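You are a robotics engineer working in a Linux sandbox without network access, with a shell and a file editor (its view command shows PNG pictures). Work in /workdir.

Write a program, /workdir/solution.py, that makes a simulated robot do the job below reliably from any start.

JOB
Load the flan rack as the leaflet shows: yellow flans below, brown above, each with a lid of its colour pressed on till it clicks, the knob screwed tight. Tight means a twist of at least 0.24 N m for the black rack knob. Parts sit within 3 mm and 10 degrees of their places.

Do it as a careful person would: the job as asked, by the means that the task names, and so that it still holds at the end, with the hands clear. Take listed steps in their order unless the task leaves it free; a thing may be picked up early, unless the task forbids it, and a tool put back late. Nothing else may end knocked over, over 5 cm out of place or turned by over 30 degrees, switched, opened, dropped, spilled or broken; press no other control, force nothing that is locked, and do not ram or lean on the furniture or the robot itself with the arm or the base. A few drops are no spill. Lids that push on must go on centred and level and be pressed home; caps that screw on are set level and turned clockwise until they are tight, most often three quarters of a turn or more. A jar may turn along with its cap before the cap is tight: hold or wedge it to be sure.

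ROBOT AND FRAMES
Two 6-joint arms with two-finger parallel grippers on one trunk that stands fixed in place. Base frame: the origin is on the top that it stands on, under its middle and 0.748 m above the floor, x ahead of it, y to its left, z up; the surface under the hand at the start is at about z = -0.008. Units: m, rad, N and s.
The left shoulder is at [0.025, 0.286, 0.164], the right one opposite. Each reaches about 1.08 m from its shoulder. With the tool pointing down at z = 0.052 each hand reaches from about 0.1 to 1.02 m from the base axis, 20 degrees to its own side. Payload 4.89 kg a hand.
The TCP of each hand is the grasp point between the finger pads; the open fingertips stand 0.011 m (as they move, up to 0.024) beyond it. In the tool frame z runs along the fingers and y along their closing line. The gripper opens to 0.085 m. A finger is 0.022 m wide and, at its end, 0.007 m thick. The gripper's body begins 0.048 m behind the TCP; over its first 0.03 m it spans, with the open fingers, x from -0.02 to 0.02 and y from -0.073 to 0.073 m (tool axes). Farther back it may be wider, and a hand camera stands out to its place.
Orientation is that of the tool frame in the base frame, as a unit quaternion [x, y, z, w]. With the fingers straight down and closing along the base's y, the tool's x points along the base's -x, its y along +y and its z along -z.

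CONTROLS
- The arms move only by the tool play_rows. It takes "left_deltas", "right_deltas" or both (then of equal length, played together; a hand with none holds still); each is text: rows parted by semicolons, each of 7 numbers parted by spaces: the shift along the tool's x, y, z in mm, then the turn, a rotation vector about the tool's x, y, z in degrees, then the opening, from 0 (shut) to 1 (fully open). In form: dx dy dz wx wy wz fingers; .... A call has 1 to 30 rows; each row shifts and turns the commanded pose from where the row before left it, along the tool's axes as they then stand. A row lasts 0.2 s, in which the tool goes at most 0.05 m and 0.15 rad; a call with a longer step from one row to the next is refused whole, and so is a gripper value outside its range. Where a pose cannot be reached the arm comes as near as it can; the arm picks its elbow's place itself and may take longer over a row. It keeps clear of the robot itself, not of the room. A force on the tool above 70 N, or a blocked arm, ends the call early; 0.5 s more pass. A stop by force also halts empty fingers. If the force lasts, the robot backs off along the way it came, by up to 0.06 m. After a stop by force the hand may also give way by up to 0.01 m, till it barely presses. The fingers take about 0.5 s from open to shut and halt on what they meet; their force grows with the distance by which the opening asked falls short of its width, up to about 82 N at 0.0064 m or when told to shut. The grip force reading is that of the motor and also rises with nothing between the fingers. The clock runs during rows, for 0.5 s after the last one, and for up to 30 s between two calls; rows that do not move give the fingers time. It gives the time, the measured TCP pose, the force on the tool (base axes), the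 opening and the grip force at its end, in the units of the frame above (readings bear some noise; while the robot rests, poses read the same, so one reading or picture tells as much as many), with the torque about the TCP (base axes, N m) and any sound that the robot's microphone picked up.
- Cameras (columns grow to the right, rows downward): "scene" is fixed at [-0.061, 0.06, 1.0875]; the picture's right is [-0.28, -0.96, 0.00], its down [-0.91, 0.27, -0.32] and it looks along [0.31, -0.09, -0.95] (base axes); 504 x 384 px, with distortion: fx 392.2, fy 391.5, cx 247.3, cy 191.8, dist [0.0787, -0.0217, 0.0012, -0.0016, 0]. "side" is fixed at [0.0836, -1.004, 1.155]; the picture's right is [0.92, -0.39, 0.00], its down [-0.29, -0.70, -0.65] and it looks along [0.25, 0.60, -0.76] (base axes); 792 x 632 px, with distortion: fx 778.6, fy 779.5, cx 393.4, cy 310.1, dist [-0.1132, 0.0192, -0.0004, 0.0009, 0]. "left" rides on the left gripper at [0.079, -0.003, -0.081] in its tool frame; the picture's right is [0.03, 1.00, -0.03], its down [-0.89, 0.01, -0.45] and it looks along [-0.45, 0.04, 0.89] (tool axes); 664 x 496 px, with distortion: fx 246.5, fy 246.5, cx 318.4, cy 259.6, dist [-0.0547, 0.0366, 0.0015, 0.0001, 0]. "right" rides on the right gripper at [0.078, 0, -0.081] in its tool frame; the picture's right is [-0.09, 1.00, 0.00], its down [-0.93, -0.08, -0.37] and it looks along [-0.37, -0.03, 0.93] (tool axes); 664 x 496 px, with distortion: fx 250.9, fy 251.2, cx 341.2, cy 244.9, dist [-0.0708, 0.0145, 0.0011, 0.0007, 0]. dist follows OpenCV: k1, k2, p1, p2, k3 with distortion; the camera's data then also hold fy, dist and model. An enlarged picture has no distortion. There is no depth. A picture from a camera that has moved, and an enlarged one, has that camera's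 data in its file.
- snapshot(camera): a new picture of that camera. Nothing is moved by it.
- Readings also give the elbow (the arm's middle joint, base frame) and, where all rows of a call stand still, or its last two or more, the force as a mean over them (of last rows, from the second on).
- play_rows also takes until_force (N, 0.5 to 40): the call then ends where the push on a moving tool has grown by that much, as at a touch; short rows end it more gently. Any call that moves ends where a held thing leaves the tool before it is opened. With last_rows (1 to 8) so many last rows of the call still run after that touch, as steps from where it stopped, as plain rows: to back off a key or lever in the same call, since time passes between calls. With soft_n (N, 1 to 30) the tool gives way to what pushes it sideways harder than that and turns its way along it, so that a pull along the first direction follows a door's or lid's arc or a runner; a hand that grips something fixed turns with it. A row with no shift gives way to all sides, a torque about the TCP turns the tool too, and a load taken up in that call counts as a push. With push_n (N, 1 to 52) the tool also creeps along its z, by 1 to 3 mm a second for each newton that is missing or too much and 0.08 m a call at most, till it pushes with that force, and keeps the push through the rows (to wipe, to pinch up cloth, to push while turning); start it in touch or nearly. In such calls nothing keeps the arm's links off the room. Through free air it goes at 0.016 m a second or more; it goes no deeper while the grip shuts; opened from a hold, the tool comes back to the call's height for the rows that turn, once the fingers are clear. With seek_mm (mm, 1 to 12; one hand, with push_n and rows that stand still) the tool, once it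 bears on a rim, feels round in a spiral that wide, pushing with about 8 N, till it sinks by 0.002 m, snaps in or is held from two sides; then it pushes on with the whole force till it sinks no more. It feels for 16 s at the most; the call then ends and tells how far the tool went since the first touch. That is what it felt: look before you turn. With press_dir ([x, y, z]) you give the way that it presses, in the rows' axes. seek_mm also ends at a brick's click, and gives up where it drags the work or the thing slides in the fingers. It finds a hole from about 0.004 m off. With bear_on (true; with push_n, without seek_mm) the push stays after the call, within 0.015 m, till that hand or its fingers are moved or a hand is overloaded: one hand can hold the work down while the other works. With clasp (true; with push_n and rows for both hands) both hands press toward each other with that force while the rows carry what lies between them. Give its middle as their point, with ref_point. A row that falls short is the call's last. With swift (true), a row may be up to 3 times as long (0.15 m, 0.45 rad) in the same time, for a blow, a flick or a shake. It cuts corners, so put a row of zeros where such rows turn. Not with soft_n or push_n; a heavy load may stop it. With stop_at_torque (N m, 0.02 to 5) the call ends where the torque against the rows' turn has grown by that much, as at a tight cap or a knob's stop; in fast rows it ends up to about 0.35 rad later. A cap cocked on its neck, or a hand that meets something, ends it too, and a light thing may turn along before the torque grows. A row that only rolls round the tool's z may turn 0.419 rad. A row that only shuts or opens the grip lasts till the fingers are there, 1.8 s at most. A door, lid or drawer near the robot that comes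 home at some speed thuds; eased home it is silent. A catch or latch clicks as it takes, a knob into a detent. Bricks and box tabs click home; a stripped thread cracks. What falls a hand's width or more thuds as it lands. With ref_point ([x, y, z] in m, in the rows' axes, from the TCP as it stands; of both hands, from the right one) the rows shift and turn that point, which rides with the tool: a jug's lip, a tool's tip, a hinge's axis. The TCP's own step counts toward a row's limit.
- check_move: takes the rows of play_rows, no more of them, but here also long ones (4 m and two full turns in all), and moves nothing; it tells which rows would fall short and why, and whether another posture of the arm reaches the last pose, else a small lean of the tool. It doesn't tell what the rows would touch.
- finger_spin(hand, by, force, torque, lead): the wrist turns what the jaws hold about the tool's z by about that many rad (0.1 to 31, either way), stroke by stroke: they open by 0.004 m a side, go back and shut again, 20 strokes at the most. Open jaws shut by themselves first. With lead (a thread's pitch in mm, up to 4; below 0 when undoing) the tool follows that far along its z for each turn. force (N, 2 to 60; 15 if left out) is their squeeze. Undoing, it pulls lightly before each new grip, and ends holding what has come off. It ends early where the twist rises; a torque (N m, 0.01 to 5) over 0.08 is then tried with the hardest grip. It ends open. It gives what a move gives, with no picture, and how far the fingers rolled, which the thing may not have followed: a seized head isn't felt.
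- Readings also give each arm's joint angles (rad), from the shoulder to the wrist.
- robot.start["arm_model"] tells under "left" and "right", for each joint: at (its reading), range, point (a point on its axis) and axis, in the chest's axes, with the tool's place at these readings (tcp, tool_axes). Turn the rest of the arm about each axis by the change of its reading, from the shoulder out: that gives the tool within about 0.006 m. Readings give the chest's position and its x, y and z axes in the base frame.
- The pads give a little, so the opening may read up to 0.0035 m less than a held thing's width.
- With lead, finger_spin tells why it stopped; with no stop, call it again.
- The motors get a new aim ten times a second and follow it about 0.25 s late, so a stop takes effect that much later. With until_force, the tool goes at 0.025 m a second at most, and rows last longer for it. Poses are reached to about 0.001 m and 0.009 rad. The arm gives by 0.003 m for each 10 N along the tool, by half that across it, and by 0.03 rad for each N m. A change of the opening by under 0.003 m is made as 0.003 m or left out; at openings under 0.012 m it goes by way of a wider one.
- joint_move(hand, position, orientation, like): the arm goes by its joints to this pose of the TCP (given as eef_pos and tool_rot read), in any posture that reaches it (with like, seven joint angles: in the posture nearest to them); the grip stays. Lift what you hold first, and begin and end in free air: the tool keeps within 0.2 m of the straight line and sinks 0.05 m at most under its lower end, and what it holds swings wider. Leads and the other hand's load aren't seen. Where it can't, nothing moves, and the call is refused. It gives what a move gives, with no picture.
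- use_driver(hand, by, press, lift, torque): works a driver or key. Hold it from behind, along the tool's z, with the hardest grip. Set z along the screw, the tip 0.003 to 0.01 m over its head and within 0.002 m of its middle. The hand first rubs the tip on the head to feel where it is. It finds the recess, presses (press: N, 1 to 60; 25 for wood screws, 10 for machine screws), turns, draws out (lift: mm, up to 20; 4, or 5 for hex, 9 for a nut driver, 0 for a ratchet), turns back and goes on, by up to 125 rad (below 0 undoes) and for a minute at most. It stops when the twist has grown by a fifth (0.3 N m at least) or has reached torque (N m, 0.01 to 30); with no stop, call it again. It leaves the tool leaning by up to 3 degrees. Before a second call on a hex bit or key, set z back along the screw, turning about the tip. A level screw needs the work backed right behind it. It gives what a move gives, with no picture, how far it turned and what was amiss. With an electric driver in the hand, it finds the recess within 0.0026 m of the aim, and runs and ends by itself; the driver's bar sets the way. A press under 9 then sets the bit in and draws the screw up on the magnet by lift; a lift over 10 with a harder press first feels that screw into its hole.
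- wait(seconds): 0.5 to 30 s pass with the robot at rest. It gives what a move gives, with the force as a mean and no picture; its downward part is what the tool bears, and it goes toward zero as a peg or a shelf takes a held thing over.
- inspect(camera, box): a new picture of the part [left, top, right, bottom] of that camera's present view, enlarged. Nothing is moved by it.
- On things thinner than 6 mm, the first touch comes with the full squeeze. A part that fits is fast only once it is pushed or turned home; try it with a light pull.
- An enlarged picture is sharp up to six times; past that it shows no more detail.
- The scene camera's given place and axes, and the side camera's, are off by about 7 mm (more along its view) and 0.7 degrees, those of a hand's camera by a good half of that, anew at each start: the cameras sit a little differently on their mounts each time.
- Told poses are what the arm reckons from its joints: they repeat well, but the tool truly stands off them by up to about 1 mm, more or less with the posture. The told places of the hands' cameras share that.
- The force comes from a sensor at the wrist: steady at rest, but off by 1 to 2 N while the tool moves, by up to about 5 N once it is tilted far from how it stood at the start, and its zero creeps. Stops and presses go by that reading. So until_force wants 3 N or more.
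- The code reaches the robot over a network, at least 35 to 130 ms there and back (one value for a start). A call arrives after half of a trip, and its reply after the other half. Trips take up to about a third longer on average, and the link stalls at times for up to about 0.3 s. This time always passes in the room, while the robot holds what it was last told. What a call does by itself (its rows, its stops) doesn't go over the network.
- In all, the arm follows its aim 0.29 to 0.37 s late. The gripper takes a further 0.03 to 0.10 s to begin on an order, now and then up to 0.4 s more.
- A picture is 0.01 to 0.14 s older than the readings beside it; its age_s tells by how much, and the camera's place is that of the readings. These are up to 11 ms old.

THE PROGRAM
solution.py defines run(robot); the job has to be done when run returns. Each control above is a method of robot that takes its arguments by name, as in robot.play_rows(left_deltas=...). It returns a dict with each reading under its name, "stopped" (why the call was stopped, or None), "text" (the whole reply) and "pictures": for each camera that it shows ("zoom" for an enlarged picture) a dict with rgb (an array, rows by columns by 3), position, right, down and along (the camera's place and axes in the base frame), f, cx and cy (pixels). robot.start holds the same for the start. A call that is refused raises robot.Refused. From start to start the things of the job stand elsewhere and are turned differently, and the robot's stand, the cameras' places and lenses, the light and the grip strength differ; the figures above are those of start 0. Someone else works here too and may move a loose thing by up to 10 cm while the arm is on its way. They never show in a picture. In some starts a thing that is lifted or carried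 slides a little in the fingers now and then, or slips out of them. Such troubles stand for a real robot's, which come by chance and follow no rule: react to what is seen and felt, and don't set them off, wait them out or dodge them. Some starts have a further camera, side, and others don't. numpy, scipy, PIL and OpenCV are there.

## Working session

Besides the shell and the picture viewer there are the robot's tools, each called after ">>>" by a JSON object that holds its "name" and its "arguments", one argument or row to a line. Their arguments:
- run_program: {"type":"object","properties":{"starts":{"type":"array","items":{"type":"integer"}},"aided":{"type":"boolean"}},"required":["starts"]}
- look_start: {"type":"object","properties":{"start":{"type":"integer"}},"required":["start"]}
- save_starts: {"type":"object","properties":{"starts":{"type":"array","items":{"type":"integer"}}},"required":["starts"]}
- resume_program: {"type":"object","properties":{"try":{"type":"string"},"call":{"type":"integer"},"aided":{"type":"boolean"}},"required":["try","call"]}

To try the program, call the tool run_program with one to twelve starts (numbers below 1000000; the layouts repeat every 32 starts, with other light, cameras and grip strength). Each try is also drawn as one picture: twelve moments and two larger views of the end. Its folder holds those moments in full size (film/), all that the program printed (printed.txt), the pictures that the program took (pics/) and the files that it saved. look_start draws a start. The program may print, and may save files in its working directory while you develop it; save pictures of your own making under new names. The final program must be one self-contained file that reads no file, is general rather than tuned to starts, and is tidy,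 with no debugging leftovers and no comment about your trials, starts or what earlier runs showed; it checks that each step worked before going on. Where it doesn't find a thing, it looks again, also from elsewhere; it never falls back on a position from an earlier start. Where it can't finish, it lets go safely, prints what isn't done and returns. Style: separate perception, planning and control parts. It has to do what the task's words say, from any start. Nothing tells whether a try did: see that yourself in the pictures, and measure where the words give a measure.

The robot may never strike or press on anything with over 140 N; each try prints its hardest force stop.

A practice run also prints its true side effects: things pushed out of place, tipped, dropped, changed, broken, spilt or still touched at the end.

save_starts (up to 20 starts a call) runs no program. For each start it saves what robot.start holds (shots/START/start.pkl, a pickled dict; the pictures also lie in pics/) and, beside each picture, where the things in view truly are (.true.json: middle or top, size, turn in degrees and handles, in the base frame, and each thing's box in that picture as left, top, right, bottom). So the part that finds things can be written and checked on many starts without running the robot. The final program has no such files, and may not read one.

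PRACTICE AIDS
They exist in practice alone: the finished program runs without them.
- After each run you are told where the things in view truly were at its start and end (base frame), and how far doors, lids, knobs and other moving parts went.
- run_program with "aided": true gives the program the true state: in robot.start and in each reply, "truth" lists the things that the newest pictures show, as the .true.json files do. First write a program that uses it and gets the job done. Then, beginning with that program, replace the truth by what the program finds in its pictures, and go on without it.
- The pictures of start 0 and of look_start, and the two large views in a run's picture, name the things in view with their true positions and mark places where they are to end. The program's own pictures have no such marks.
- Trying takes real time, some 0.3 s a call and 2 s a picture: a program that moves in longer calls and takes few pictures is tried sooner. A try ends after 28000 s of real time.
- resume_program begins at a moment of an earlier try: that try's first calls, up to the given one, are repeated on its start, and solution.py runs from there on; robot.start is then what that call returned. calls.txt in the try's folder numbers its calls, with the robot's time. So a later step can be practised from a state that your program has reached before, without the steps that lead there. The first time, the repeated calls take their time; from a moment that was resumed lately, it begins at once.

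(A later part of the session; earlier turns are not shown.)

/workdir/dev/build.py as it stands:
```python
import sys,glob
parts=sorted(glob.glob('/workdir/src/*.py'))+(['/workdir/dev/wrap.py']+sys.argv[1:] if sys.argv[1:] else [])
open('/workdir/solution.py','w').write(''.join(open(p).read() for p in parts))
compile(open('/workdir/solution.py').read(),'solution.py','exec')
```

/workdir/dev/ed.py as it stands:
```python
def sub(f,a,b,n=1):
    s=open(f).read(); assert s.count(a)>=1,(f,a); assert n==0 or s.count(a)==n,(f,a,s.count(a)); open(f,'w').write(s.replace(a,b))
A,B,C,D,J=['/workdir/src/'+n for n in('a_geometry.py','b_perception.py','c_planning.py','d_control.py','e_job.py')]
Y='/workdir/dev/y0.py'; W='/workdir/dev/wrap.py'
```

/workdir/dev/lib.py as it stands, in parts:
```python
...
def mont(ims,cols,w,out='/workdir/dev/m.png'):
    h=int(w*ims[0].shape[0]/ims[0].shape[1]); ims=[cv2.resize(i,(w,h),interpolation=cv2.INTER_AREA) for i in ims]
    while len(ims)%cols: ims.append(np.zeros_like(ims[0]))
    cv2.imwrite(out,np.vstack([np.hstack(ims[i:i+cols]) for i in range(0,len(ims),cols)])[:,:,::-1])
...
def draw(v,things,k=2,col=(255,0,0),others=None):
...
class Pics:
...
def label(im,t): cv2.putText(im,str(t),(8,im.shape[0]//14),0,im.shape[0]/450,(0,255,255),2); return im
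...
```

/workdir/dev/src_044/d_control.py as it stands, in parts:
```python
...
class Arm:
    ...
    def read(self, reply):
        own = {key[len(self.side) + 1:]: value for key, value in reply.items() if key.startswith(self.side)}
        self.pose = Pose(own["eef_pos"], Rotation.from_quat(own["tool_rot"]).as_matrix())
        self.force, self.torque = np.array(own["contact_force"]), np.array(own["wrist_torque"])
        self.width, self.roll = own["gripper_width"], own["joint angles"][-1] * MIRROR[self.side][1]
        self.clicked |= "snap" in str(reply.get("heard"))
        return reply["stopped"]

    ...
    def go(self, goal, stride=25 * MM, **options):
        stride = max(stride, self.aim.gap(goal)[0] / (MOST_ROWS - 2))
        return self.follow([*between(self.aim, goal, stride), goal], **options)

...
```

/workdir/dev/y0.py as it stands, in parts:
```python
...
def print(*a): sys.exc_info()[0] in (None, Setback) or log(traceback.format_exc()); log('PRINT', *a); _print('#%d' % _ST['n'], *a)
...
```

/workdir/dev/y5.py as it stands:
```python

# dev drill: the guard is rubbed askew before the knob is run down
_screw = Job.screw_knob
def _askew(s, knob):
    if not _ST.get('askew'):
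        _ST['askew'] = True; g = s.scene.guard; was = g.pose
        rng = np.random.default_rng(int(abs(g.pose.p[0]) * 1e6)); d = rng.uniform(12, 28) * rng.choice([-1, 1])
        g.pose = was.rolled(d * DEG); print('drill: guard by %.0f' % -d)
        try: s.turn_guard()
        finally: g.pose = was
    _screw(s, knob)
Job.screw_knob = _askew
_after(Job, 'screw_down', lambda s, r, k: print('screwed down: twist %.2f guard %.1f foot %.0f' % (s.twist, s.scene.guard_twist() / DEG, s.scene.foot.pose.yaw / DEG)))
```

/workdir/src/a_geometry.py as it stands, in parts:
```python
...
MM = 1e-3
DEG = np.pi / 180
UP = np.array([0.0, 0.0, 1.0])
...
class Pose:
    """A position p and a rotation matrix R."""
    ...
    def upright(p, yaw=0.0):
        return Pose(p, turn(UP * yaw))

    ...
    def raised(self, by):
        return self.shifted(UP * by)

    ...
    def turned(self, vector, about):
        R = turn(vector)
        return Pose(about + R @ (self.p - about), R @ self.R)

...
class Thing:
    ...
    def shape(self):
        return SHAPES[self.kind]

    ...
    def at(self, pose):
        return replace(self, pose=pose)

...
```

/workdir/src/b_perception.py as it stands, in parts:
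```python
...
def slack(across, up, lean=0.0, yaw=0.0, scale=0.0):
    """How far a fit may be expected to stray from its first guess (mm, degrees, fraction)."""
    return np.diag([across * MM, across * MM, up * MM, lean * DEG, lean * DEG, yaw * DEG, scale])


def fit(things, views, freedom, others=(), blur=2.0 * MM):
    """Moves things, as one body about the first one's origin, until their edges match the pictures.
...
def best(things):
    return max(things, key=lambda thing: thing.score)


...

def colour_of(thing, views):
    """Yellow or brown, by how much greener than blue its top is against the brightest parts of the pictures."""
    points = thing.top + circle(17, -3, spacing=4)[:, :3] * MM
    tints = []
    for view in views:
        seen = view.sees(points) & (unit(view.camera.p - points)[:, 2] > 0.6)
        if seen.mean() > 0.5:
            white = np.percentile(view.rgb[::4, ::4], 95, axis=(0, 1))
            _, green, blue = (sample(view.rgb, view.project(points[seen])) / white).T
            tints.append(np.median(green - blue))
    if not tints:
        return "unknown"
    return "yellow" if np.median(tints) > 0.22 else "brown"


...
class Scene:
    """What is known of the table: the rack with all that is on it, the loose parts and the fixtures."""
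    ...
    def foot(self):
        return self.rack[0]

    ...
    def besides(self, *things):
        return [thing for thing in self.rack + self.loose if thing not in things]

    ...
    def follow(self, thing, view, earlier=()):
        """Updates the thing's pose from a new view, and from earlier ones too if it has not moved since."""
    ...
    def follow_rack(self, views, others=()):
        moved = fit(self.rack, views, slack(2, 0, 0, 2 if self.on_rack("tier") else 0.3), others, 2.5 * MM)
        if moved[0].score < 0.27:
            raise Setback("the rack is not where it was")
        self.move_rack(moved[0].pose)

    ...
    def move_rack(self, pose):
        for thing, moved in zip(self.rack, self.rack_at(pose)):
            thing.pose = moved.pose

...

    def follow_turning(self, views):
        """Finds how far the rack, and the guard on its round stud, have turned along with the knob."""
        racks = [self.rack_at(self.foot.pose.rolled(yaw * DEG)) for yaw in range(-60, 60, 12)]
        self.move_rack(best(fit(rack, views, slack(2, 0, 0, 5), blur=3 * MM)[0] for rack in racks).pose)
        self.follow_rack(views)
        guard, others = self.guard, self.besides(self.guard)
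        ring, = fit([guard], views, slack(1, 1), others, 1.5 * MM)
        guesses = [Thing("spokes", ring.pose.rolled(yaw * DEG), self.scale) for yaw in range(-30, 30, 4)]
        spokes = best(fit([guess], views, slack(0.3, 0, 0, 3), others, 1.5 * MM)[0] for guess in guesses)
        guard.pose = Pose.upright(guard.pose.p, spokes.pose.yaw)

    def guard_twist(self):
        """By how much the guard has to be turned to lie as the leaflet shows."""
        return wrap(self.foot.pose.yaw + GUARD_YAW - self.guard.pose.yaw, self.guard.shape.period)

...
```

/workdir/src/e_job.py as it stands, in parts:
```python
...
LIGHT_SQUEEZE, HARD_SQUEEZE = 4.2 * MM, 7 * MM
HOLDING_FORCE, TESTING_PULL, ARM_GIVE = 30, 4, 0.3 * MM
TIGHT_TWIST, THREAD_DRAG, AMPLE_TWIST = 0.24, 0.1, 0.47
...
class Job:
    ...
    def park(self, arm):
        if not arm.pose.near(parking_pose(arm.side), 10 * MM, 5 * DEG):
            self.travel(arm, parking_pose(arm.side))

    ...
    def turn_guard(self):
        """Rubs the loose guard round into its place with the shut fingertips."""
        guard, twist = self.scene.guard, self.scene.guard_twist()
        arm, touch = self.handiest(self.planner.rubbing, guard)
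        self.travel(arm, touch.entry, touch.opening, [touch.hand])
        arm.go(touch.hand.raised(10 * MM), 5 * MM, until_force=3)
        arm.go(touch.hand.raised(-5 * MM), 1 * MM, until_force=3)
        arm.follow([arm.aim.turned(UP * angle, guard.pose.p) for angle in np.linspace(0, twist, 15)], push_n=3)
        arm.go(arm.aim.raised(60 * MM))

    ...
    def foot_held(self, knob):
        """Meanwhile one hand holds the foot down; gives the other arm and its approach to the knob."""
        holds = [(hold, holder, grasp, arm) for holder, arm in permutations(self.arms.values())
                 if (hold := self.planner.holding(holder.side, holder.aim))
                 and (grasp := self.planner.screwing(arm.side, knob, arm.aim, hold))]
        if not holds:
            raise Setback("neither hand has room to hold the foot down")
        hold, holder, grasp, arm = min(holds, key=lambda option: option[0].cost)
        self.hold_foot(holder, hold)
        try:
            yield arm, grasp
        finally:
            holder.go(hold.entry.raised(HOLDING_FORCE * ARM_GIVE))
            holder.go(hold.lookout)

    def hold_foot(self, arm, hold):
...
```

```bash
cd /workdir && sed -n '/drill: guard/,/screwed down/p' runs/049_start2053/dev.txt | grep -i "twist\|spin\|knob over\|hold \|rack" | cut -c1-150 | awk '/    twist [0-9-]/{printf "%s ", $NF; next} {print}'
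```

```text
#456 t869 finger_spin hand=left by=31 force=15 torque=0.05 lead=1.25 (232.8 -17.0 178.3 y-12.0 t0.3) F [ 0.   0.6 -0.6] T [-0.09  0.01  0.  ] w49.3 g0
    rack (232.7 -16.2 -0.8 y37.3 l0.0) 0.43
    guard twist 25.6
    knob over guard 4.8
#467 t958 finger_spin hand=left by=31 force=15 torque=0.05 lead=1.25 (232.9 -16.8 173.8 y162.1 t0.7) F [ 0.2  0.2 -1.2] T [-0.04  0.05  0.  ] w48.3 g0
    rack (232.4 -16.3 -0.8 y37.1 l0.0) 0.48
    guard twist 25.5
    knob over guard 2.3
#478 t995 finger_spin hand=left by=31 force=15 torque=0.05 lead=1.25 (233.0 -17.0 174.4 y-76.9 t0.2) F [-0.5  0.2 -0.8] T [-0.05 -0.06  0.01] w48.8 g0
    rack (232.3 -16.1 -0.8 y37.0 l0.0) 0.55
    guard twist 25.4
    knob over guard 2.2
    hold right (293.8 -42.2 35.1 y-23.0 t48.0) cl 7.7 cost -19.1
    hold left None
0.05 0.05 0.04 0.04 0.04 0.04 0.04 0.03 0.05 0.03 0.04 0.03 0.04 0.05     twist =0.05
0.05 0.05 0.04 0.04 0.03 0.06 0.06 0.05 0.04 0.05 0.05 0.05 0.04 0.04     twist =0.06
0.04 0.05 0.05 0.05 0.04 0.03 0.04 0.03 0.03 0.03 0.04 0.03 0.04 0.05     twist =0.05
0.05 0.05 0.04 0.04 0.04 0.05 0.05 0.04 0.04 0.05 0.05 0.04 0.03 0.05     twist =0.05
    rack (232.1 -16.5 -0.8 y36.9 l0.0) 0.53
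    guard twist 25.4
    knob over guard 1.4
#586 t1215 finger_spin hand=left by=31 force=15 torque=0.05 lead=1.25 (232.5 -16.8 171.7 y-22.6 t0.6) F [ 0.1 -0.1 -1.3] T [0.   0.04 0.01] w48.8 g0 S
    rack (232.0 -16.2 -0.8 y37.1 l0.0) 0.50
    guard twist 25.4
    knob over guard 0.2
    hold right (293.5 -42.2 35.1 y-22.9 t48.0) cl 7.7 cost -19.1
    hold left None
0.05 0.13 0.26 0.36 0.57 0.46 0.46 0.61 0.71     twist =0.61
    rack (232.3 -16.0 -0.8 y36.4 l0.0) 0.52
    guard twist 25.5
    knob over guard 0.3
PRINT screwed down: twist 0.61 guard 25.5 foot 36
```

```bash
cd /workdir/dev && export OMP_NUM_THREADS=1 OPENBLAS_NUM_THREADS=1 && sed -n '/drill: guard/,$p' ../runs/049_start2054/dev.txt | grep "rack (\|RACK\|guard twist\|finger_spin\|PRINT\|push_n=3 \|hold " | cut -c1-150 | head -80; cat > t84.py <<'E'
from lib import *
P=Pics('049_start2054'); ims=[]
for i in (118,119,120,121):
    v=P[i]; ims.append(label(draw(v,v.things,1,(0,255,0),v.things),i))
mont(ims,2,760)
E
python t84.py
```

```text
PRINT drill: guard by -20
#443 t846  left=15 push_n=3 (306.7 10.8 141.8 y179.0 t0.2) F [0.3 0.8 3.9] T [-0.02  0.09 -0.01] w0.0 g81  
#448 t921 finger_spin hand=left by=31 force=15 torque=0.05 lead=1.25 (260.8 11.3 174.0 y166.4 t0.8) F [ 0.1 -0.2  0.8] T [0.02 0.03 0.  ] w48.8 g0  fi
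    rack (260.7 11.7 -3.5 y104.9 l0.0) 0.40
    guard twist 19.3
#459 t1014 finger_spin hand=left by=31 force=15 torque=0.05 lead=1.25 (260.7 11.6 171.5 y166.7 t0.6) F [ 0.5 -0.2  0.8] T [0.04 0.08 0.  ] w49.2 g0  f
    rack (260.1 12.2 -3.5 y104.6 l0.0) 0.46
    guard twist 19.0
#470 t1053 finger_spin hand=left by=31 force=15 torque=0.05 lead=1.25 (260.3 11.6 170.5 y-70.9 t0.3) F [ 0.  -0.1  1.1] T [ 0.03 -0.01  0.03] w49.2 g1
    rack (260.0 12.3 -3.5 y104.6 l0.0) 0.47
    guard twist 19.0
    hold right (277.0 -52.9 32.5 y-75.4 t48.0) cl 7.7 cost -22.4
    hold left (308.0 59.6 32.5 y44.6 t48.0) cl 8.0 cost -21.1
    rack (261.8 12.8 -3.5 y102.0 l0.0) 0.52
    guard twist 18.8
PRINT screwed down: twist 0.68 guard 18.8 foot 102
    hold right (275.8 -53.1 32.5 y-78.0 t48.0) cl 7.7 cost -22.4
    hold left (311.8 57.9 32.5 y42.0 t48.0) cl 8.0 cost -21.0
#547 t1231  left=15 push_n=3 (215.6 13.1 144.2 y-1.3 t0.2) F [0.4 0.7 1.6] T [-0.06  0.05 -0.01] w0.0 g82  
#552 t1254 finger_spin hand=left by=31 force=15 torque=0.05 lead=1.25 (261.3 12.0 170.2 y-176.1 t0.5) F [0.4 0.  1.5] T [0.   0.08 0.01] w48.8 g0 STOP
    rack (261.4 12.9 -3.5 y44.8 l0.0) 0.49
    guard twist 18.9
    hold right (324.8 -4.3 33.1 y-15.2 t44.0) cl 6.9 cost -16.7
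    hold left (324.8 -4.3 33.1 y-15.2 t44.0) cl 6.9 cost -13.6
PRINT Setback: the fingers did not come to bear on the foot
  RACK (261.7 12.5 -3.5 y-135.1 l0.0) 0.12
    rack (261.6 12.5 -3.5 y-135.3 l0.0) 0.50
#616 t1412 finger_spin hand=left by=31 force=15 torque=0.05 lead=1.25 (261.0 12.9 171.1 y-65.5 t0.4) F [0.  0.3 1.2] T [-0.05  0.02  0.  ] w48.8 g0 ST
    rack (261.3 13.3 -3.5 y164.8 l0.0) 0.44
    guard twist 19.0
    hold right (324.7 -3.8 33.1 y-15.2 t44.0) cl 6.8 cost -8.6
    hold left (324.7 -3.8 33.1 y-15.2 t44.0) cl 6.8 cost -5.5
PRINT Setback: the fingers did not come to bear on the foot
  RACK (261.5 12.9 -3.5 y-135.1 l0.0) 0.15
    rack (261.5 13.0 -3.5 y-135.3 l0.0) 0.51
#680 t1568 finger_spin hand=left by=31 force=15 torque=0.05 lead=1.25 (261.0 13.1 170.6 y-63.3 t0.3) F [0.  0.1 0.9] T [-0.01  0.01  0.01] w48.8 g0 ST
    rack (261.4 13.7 -3.5 y164.8 l0.0) 0.46
    guard twist 19.0
    hold right (324.7 -3.5 33.1 y-15.2 t44.0) cl 6.8 cost -0.7
    hold left (324.7 -3.5 33.1 y-15.2 t44.0) cl 6.8 cost 2.5
PRINT Setback: the fingers did not come to bear on the foot
  RACK (261.5 13.3 -3.5 y-135.2 l0.0) 0.12
    rack (261.5 13.3 -3.5 y-135.4 l0.0) 0.51
#744 t1726 finger_spin hand=left by=31 force=15 torque=0.05 lead=1.25 (261.2 12.7 171.4 y-64.1 t0.1) F [0.2 0.  0.8] T [-0.01  0.03  0.01] w49.2 g1 ST
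    rack (261.2 13.8 -3.5 y164.4 l0.0) 0.50
    guard twist 19.1
    hold right (324.4 -3.9 33.1 y-15.6 t44.0) cl 6.8 cost 7.3
    hold left (324.4 -3.9 33.1 y-15.6 t44.0) cl 6.8 cost 10.5
PRINT Setback: the fingers did not come to bear on the foot
  RACK (261.3 13.7 -3.5 y-135.7 l0.0) 0.14
    rack (261.4 13.7 -3.5 y-136.0 l0.0) 0.51
#808 t1882 finger_spin hand=left by=31 force=15 torque=0.05 lead=1.25 (261.2 12.7 171.1 y-63.0 t0.1) F [0.1 0.1 0.7] T [-0.03  0.02  0.01] w49.2 g0 ST
    rack (261.1 14.5 -3.5 y163.1 l0.0) 0.47
    guard twist 19.1
    hold right (323.9 -4.6 33.1 y-16.9 t44.0) cl 6.8 cost 15.2
    hold left (323.9 -4.6 33.1 y-16.9 t44.0) cl 6.8 cost 18.7
PRINT Setback: the fingers did not come to bear on the foot
  RACK (261.0 14.2 -3.5 y-137.2 l0.0) 0.12
    rack (261.1 14.1 -3.5 y-137.3 l0.0) 0.51
#872 t2041 finger_spin hand=left by=31 force=15 torque=0.05 lead=1.25 (261.0 13.6 171.4 y-66.8 t0.3) F [-0.1 -0.3  0.8] T [0.04 0.   0.01] w49.2 g0 ST
    rack (260.9 15.0 -3.5 y160.2 l0.0) 0.50
    guard twist 19.1
    hold right (210.0 -26.3 33.1 y-147.8 t44.0) cl 2.3 cost -10.9
    hold left None
PRINT Setback: the fingers did not come to bear on the foot
  RACK (261.5 15.2 -3.5 y-140.0 l0.0) 0.14
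    rack (261.5 15.3 -3.5 y-140.2 l0.0) 0.51
#938 t2222 finger_spin hand=left by=31 force=15 torque=0.05 lead=1.25 (261.8 15.7 171.6 y-129.1 t0.7) F [-0.1 -0.4  0.5] T [ 0.04 -0.01 -0.01] w49.6 g
    rack (262.4 15.9 -3.5 y156.2 l0.0) 0.52
    guard twist 18.6
    hold right (207.3 -22.7 32.5 y-151.8 t48.0) cl 5.6 cost -6.9
    hold left None
PRINT Setback: the right arm finds no clear way
PRINT While withdrawing: the right arm finds no clear way
PRINT Not done: knob not fastened; guard askew
```

View /workdir/dev/m.png

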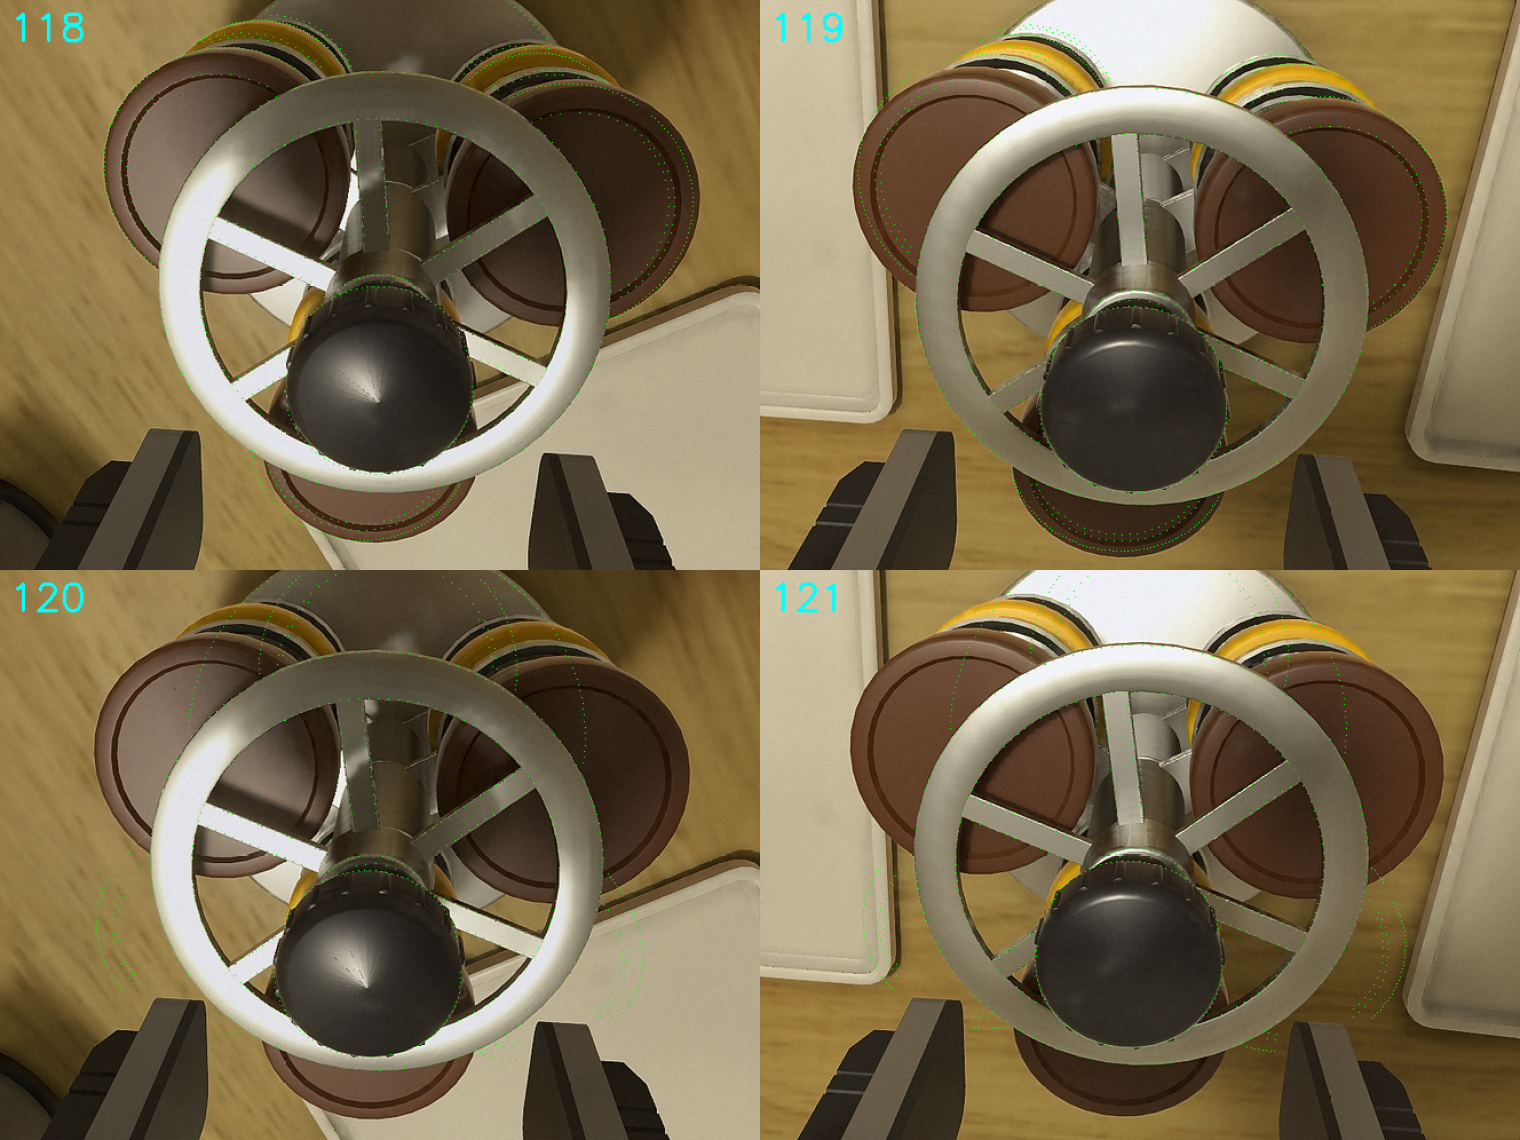

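```bash
cd /workdir/dev && export OMP_NUM_THREADS=1 OPENBLAS_NUM_THREADS=1 && python - <<'E'
from ed import *
s=open(B).read()
a=s.index("    def follow_turning(self, views):"); b=s.index("    def guard_twist(")
s=s[:a]+'''    def follow_turning(self, views):
        """Finds how far the rack, and the guard on its round stud, have turned along with the knob.

        The parts that are round about the post tell nothing of that and are left out.
        """
        self.follow_rack(views)
        stack = [thing for thing in self.rack if thing.kind in ("post", "tier", "flan", "lid")]
        self.move_rack(Pose.upright(self.foot.pose.p, find_yaw(stack, views, self.besides(*stack))))
        guard, others = self.guard, self.besides(self.guard)
        ring, = fit([guard], views, slack(1, 1), others, 1.5 * MM)
        guard.pose = Pose.upright(guard.pose.p, find_yaw([replace(ring, kind="spokes")], views, others))

'''+s[b:]
s=s.replace('''def colour_of(''','''def find_yaw(things, views, others):
    """The first thing's yaw at which the things, turned about its axis as one body, match best."""
    axis, period = things[0].pose.p, things[0].shape.period
    guesses = [[thing.at(thing.pose.turned(UP * share * period, axis)) for thing in things]
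               for share in np.arange(-7, 8) / 15]
    return best(fit(guess, views, slack(0.4, 0, 0, 4), others)[0] for guess in guesses).pose.yaw


def colour_of(''')
open(B,'w').write(s)
sub(J,'''        arm.go(touch.hand.raised(-5 * MM), 1 * MM, until_force=3)
        arm.follow([arm.aim.turned(UP * angle, guard.pose.p) for angle in np.linspace(0, twist, 15)], push_n=3)
''','''        push = max(arm.force[2] + RUBBING_FORCE, 1)
        arm.go(touch.hand.raised(-5 * MM), 1 * MM, until_force=3)
        arc = [arm.aim.turned(UP * angle, guard.pose.p) for angle in np.linspace(0, twist, 15)]
        arm.follow([arm.aim] * 6 + arc, push_n=push)
''')
sub(J,"HOLDING_FORCE, TESTING_PULL, ARM_GIVE = 30, 4, 0.3 * MM","HOLDING_FORCE, RUBBING_FORCE, TESTING_PULL, ARM_GIVE = 30, 4, 4, 0.3 * MM")
E
cat > t85.py <<'E'
from lib import *
for run in sys.argv[1:]:
    P=Pics(run); txt=open(f'/workdir/runs/{run}/dev.txt').read()
    idx=[int(re.findall(r' pic (\d+)',txt[:m.start()])[-1]) for m in re.finditer('guard twist',txt)]
    print(run)
    for i in idx[2:6]:
        V=[P[i-1],P[i]]; S=Scene(); S.rack=V[0].things[:18]; S.table=S.foot.pose.p[2]; y0=S.foot.pose.yaw
        t0=time.time(); S.follow_turning(V); dt=time.time()-t0
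        st=S.rack[1:-2]; c=[fit([t.at(t.pose.turned(UP*k*8*DEG,S.foot.pose.p)) for t in st],V,slack(.4,0,0,4),S.besides(*st))[0] for k in range(-7,8)]
        print('  %d logged %.1f now %.1f twist %.1f (%.0fs)'%(i,y0/DEG,S.foot.pose.yaw/DEG,S.guard_twist()/DEG,dt),' '.join('%.0f'%(100*t.score) for t in c),flush=True)
E
(timeout 560 python t85.py 049_start{2054,2047,2048,2049} > o1.txt 2>&1 & timeout 560 python t85.py 049_start{2050,2051,2052,2053} > o2.txt 2>&1; wait); cat o1.txt o2.txt
```

```text
049_start2054
  117 logged 104.6 now 105.8 twist 20.2 (11s) 17 16 15 12 17 22 48 48 49 22 15 9 12 13 15
  119 logged 102.0 now 103.6 twist 20.4 (11s) 16 17 16 13 16 22 54 54 54 25 15 10 11 13 14
  121 logged 44.8 now -15.1 twist 19.0 (11s) 17 16 16 14 17 23 50 50 50 23 16 11 13 13 14
  138 logged 164.8 now -135.0 twist 19.1 (12s) 17 18 16 13 17 23 59 59 59 24 18 11 12 15 16
049_start2047
  115 logged 83.5 now 84.5 twist 15.0 (11s) 10 11 12 11 9 20 46 46 47 20 12 10 9 9 10
  117 logged 84.7 now 84.6 twist 3.1 (12s) 9 12 12 9 7 20 49 48 48 19 12 9 10 9 10
  119 logged 84.8 now 84.4 twist 3.1 (11s) 10 11 12 9 7 20 51 51 50 19 12 10 10 9 10
049_start2048
  111 logged 69.6 now 71.9 twist -24.5 (11s) 20 18 16 18 17 21 44 65 65 22 17 18 17 19 19
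  113 logged 70.5 now 71.7 twist -0.7 (12s) 19 19 18 19 18 21 64 64 64 21 16 14 17 18 18
  115 logged 67.7 now 68.9 twist -0.5 (11s) 19 19 18 17 19 20 50 59 59 21 16 17 17 19 19
049_start2049
  101 logged 11.2 now 11.2 twist -24.4 (12s) 11 9 6 12 15 22 60 60 60 21 13 8 9 11 12
  103 logged 11.2 now 11.1 twist -24.3 (11s) 10 10 7 12 17 22 55 55 55 22 13 9 9 11 11
  105 logged 10.8 now 10.8 twist -1.5 (11s) 10 10 7 12 15 21 53 53 53 22 12 9 9 12 10
  107 logged 10.8 now 10.7 twist -1.4 (11s) 11 11 7 13 16 21 57 57 57 22 14 9 10 11 12
049_start2050
  98 logged -32.8 now -32.5 twist -27.7 (11s) 10 9 9 10 15 23 59 59 59 23 20 11 8 10 11
  100 logged -32.8 now -32.5 twist -27.7 (11s) 11 8 9 12 16 23 59 59 59 22 21 11 8 10 11
  102 logged -32.8 now -32.8 twist -2.4 (12s) 10 9 9 10 16 23 65 65 65 23 20 12 8 10 12
  104 logged -32.9 now -32.8 twist -2.4 (12s) 9 9 9 9 16 23 64 64 64 22 20 12 9 10 12
049_start2051
  162 logged 12.6 now 12.6 twist -24.0 (11s) 14 12 11 13 16 22 55 55 55 22 12 13 11 14 14
  164 logged 12.5 now 12.6 twist -23.7 (13s) 15 12 12 13 17 21 57 58 58 23 12 12 12 13 12
  166 logged 12.4 now 12.6 twist -2.4 (11s) 14 12 12 13 17 23 55 55 55 22 13 11 11 12 13
  168 logged 12.1 now 12.5 twist -2.3 (12s) 14 12 12 13 18 23 61 61 61 23 13 11 11 12 12
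049_start2052
  101 logged 108.9 now 109.2 twist 13.2 (12s) 15 14 12 12 14 23 51 51 51 23 15 13 12 13 13
  103 logged 110.1 now 110.2 twist 0.7 (11s) 15 13 13 15 14 24 47 47 46 23 17 14 11 11 14
  105 logged 109.9 now 110.0 twist 0.6 (12s) 14 13 14 13 15 24 46 46 46 23 17 14 11 13 15
049_start2053
  121 logged 37.0 now 38.2 twist 26.6 (11s) 11 11 10 13 13 23 77 77 77 23 13 10 12 13 13
  123 logged 36.9 now 38.2 twist 26.7 (10s) 12 11 11 12 12 23 76 76 76 24 14 10 12 14 12
  125 logged 37.1 now 38.2 twist 26.6 (11s) 11 11 11 12 12 24 77 77 77 23 15 10 13 12 12
  127 logged 36.4 now 37.7 twist 26.8 (12s) 12 11 10 12 12 23 69 69 69 23 13 10 13 12 13
```

```bash
cd /workdir && tail -42 runs/049_start2054/dev.txt | cut -c1-220; ls runs | tail -3
```

```text
#938 t2222 finger_spin hand=left by=31 force=15 torque=0.05 lead=1.25 (261.8 15.7 171.6 y-129.1 t0.7) F [-0.1 -0.4  0.5] T [ 0.04 -0.01 -0.01] w49.6 g0 STOP<the twist at the wrist rose to the torque asked for> fingers ro
#939 t2223  left=3 (261.8 15.9 211.5 y-129.1 t0.7) F [-0.2  0.2  0.4] T [-0.05 -0.01 -0.01] w49.6 g0  
#941 t2225  left=6 (261.5 14.8 210.4 y-133.4 t0.3) F [-0.2  0.2  0.6] T [-0.04 -0.01 -0.01] w49.6 g0  
#942 pic 222 left f774
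#944 t2231  left=20 (262.4 14.8 210.0 y-13.4 t0.3) F [0.  0.2 0.6] T [-0.05  0.02  0.  ] w49.6 g0  
#945 pic 223 left f771
    rack (262.4 15.9 -3.5 y156.2 l0.0) 0.52
    guard twist 18.6
    on thread [-0.78 -0.14  0.8 ] 0.72
    knob over guard 0.8
    hold right (207.3 -22.7 32.5 y-151.8 t48.0) cl 5.6 cost -6.9
    hold left None
#947 t2247  left=16 (370.9 379.4 280.7 y-0.3 t0.1) F [-0.1 -0.3  0.6] T [ 0.02 -0.01  0.01] w49.6 g0  
#949 t2255  right=30 (349.4 -130.6 199.4 y155.4 t40.3) F [ 0.7 -3.1 -1.6] T [ 0.27 -0.07  0.24] w0.0 g68  
#950 t2259  right=16 (164.7 -46.2 82.4 y-151.8 t48.0) F [ 4.  -2.2 -1.4] T [0.32 0.31 0.47] w0.0 g67  
#951 t2263  right=14 until_force=5 (207.4 -23.2 38.7 y-151.8 t47.8) F [ 3.2 -2.2 -1.7] T [0.34 0.21 0.4 ] w0.0 g68  
#952 t2265  right=7 until_force=4 (207.2 -23.3 31.8 y-151.8 t48.0) F [ 4.2 -2.2 -0.5] T [0.35 0.3  0.47] w0.0 g81 STOP<row 6 (right hand): touch ~> 
#953 t2268  right=12 push_n=30 press_dir=[-0.74  0.    0.67] bear_on=True (206.8 -23.6 31.4 y-152.0 t49.2) F [ 3.8 -7.1 30. ] T [ 0.31 -0.02  0.49] w0.0 g82  
#955 t2273  left=22 (260.2 15.8 210.3 y-129.8 t0.5) F [0.  0.6 0.6] T [-0.09  0.02  0.02] w49.6 g0  
#956 t2276  left=9 until_force=5 (260.1 15.9 170.9 y-129.9 t0.3) F [-0.3 -0.1  1.2] T [ 0.01 -0.02  0.03] w49.6 g0  
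#957 t2277  left=1 (261.0 14.9 171.6 y-129.9 t0.4) F [-0.2 -4.6  2.3] T [ 0.18 -0.19 -0.07] w34.8 g58  
#958 t2279  left=3 (260.9 15.0 171.6 y-133.3 t0.4) F [ 2.2 -3.3  2. ] T [-0.43  0.2   0.41] w34.8 g58  
    twist 0.41
#959 t2280  left=3 (260.9 15.0 171.6 y-137.0 t0.4) F [ 1.9 -2.9  3.8] T [-0.01  0.13  0.53] w34.8 g58  
    twist 0.53
#960 t2282  left=3 (260.9 15.1 171.5 y-140.8 t0.4) F [ 2.2 -4.5  1.5] T [-0.31  0.19  0.47] w34.8 g58  
    twist 0.47
#961 t2283  left=3 (260.8 15.1 171.5 y-144.8 t0.4) F [ 2.1 -6.4  0.6] T [ 0.1  -0.1   0.54] w34.8 g58  
    twist 0.54
#962 t2284  left=3 (260.9 15.1 171.5 y-148.5 t0.4) F [ 1.8 -4.4  1.9] T [-0.3   0.13  0.67] w34.8 g58  
    twist 0.67
    twist =0.54
#963 t2286  left=1 (260.9 15.0 171.6 y-148.8 t0.4) F [-0.1  0.2  1.1] T [-0.05  0.01  0.02] w50.0 g0  
#964 t2287  left=3 (260.0 16.3 210.8 y-150.1 t0.1) F [-0.1 -0.2  0.6] T [0.01 0.   0.  ] w50.0 g0  
#965 t2289  right=2 (207.4 -22.4 37.4 y-151.3 t48.1) F [ 3.6 -2.3 -2. ] T [0.33 0.24 0.43] w0.0 g68  
#966 t2290  right=4 (164.4 -45.1 82.5 y-151.9 t48.1) F [ 3.7 -1.8 -1.7] T [0.29 0.27 0.38] w0.0 g68  
#967 check_move {'right_deltas': 22} right hand would fall short: row 8, 9, 10, 11, 12, 13, 14, 15, 16, 17, 18, 19, 20, 21, 22 (row 8: the arm would meet the other arm; short by 0.009 m and 0.209 rad; another posture of 
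PRINT Setback: the right arm finds no clear way
#968 check_move {'right_deltas': 22} right hand would fall short: row 8, 9, 10, 11, 12, 13, 14, 15, 16, 17, 18, 19, 20, 21, 22 (row 8: the arm would meet the other arm; short by 0.009 m and 0.209 rad; another posture of 
PRINT While withdrawing: the right arm finds no clear way
#970 t2297  left=24 (369.5 379.7 279.6 y0.1 t0.4) F [ 0.1 -0.4  0.6] T [0.06 0.02 0.01] w50.0 g0  
PRINT Not done: knob not fastened; guard askew
049_start2052
049_start2053
049_start2054
```

```bash
cd /workdir/dev && export OMP_NUM_THREADS=1 OPENBLAS_NUM_THREADS=1 && python - <<'E'
from ed import *
sub(J,'''            yield arm, grasp
        finally:
''','''            yield arm, grasp
        finally:
            with suppress(Setback):  # It leaves first if it can, so as not to be in the holding arm's way.
                self.park(arm)
''')
E
(timeout 500 python dry.py foot 112 113 114 115 > o1.txt 2>&1 & timeout 500 python dry.py foot 116 117 118 119 > o2.txt 2>&1; wait); cat o1.txt o2.txt; cd ..; python dev/build.py dev/y0.py dev/y5.py; awk 'length>120' src/*.py
```

```text
112 foot (365.3 -56.1 -3.1 y20.3 l0.0) 18 views 5 49s OK
113 foot (306.7 2.9 -8.8 y-28.6 l0.0) 18 views 5 43s OK
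114 foot (189.1 43.4 -4.1 y31.1 l0.0) 18 views 4 42s OK
115 foot (355.9 -59.2 -2.4 y-23.3 l0.0) 18 views 5 41s OK
116 foot (172.0 22.3 -2.7 y-45.1 l0.0) 18 views 4 73s Setback: the yellow lid cannot go onto the rack as it is held |   aside yellow lid (280.0 60.0 -2.7 y-10.0 l0.0) | The rack is loaded and the knob is tight.
117 foot (249.6 40.3 -7.8 y71.8 l0.0) 18 views 5 37s OK
118 foot (340.0 -68.6 -5.0 y-28.7 l0.0) 18 views 5 37s OK
119 foot (204.4 -92.3 -2.4 y6.7 l0.0) 18 views 3 38s OK
```

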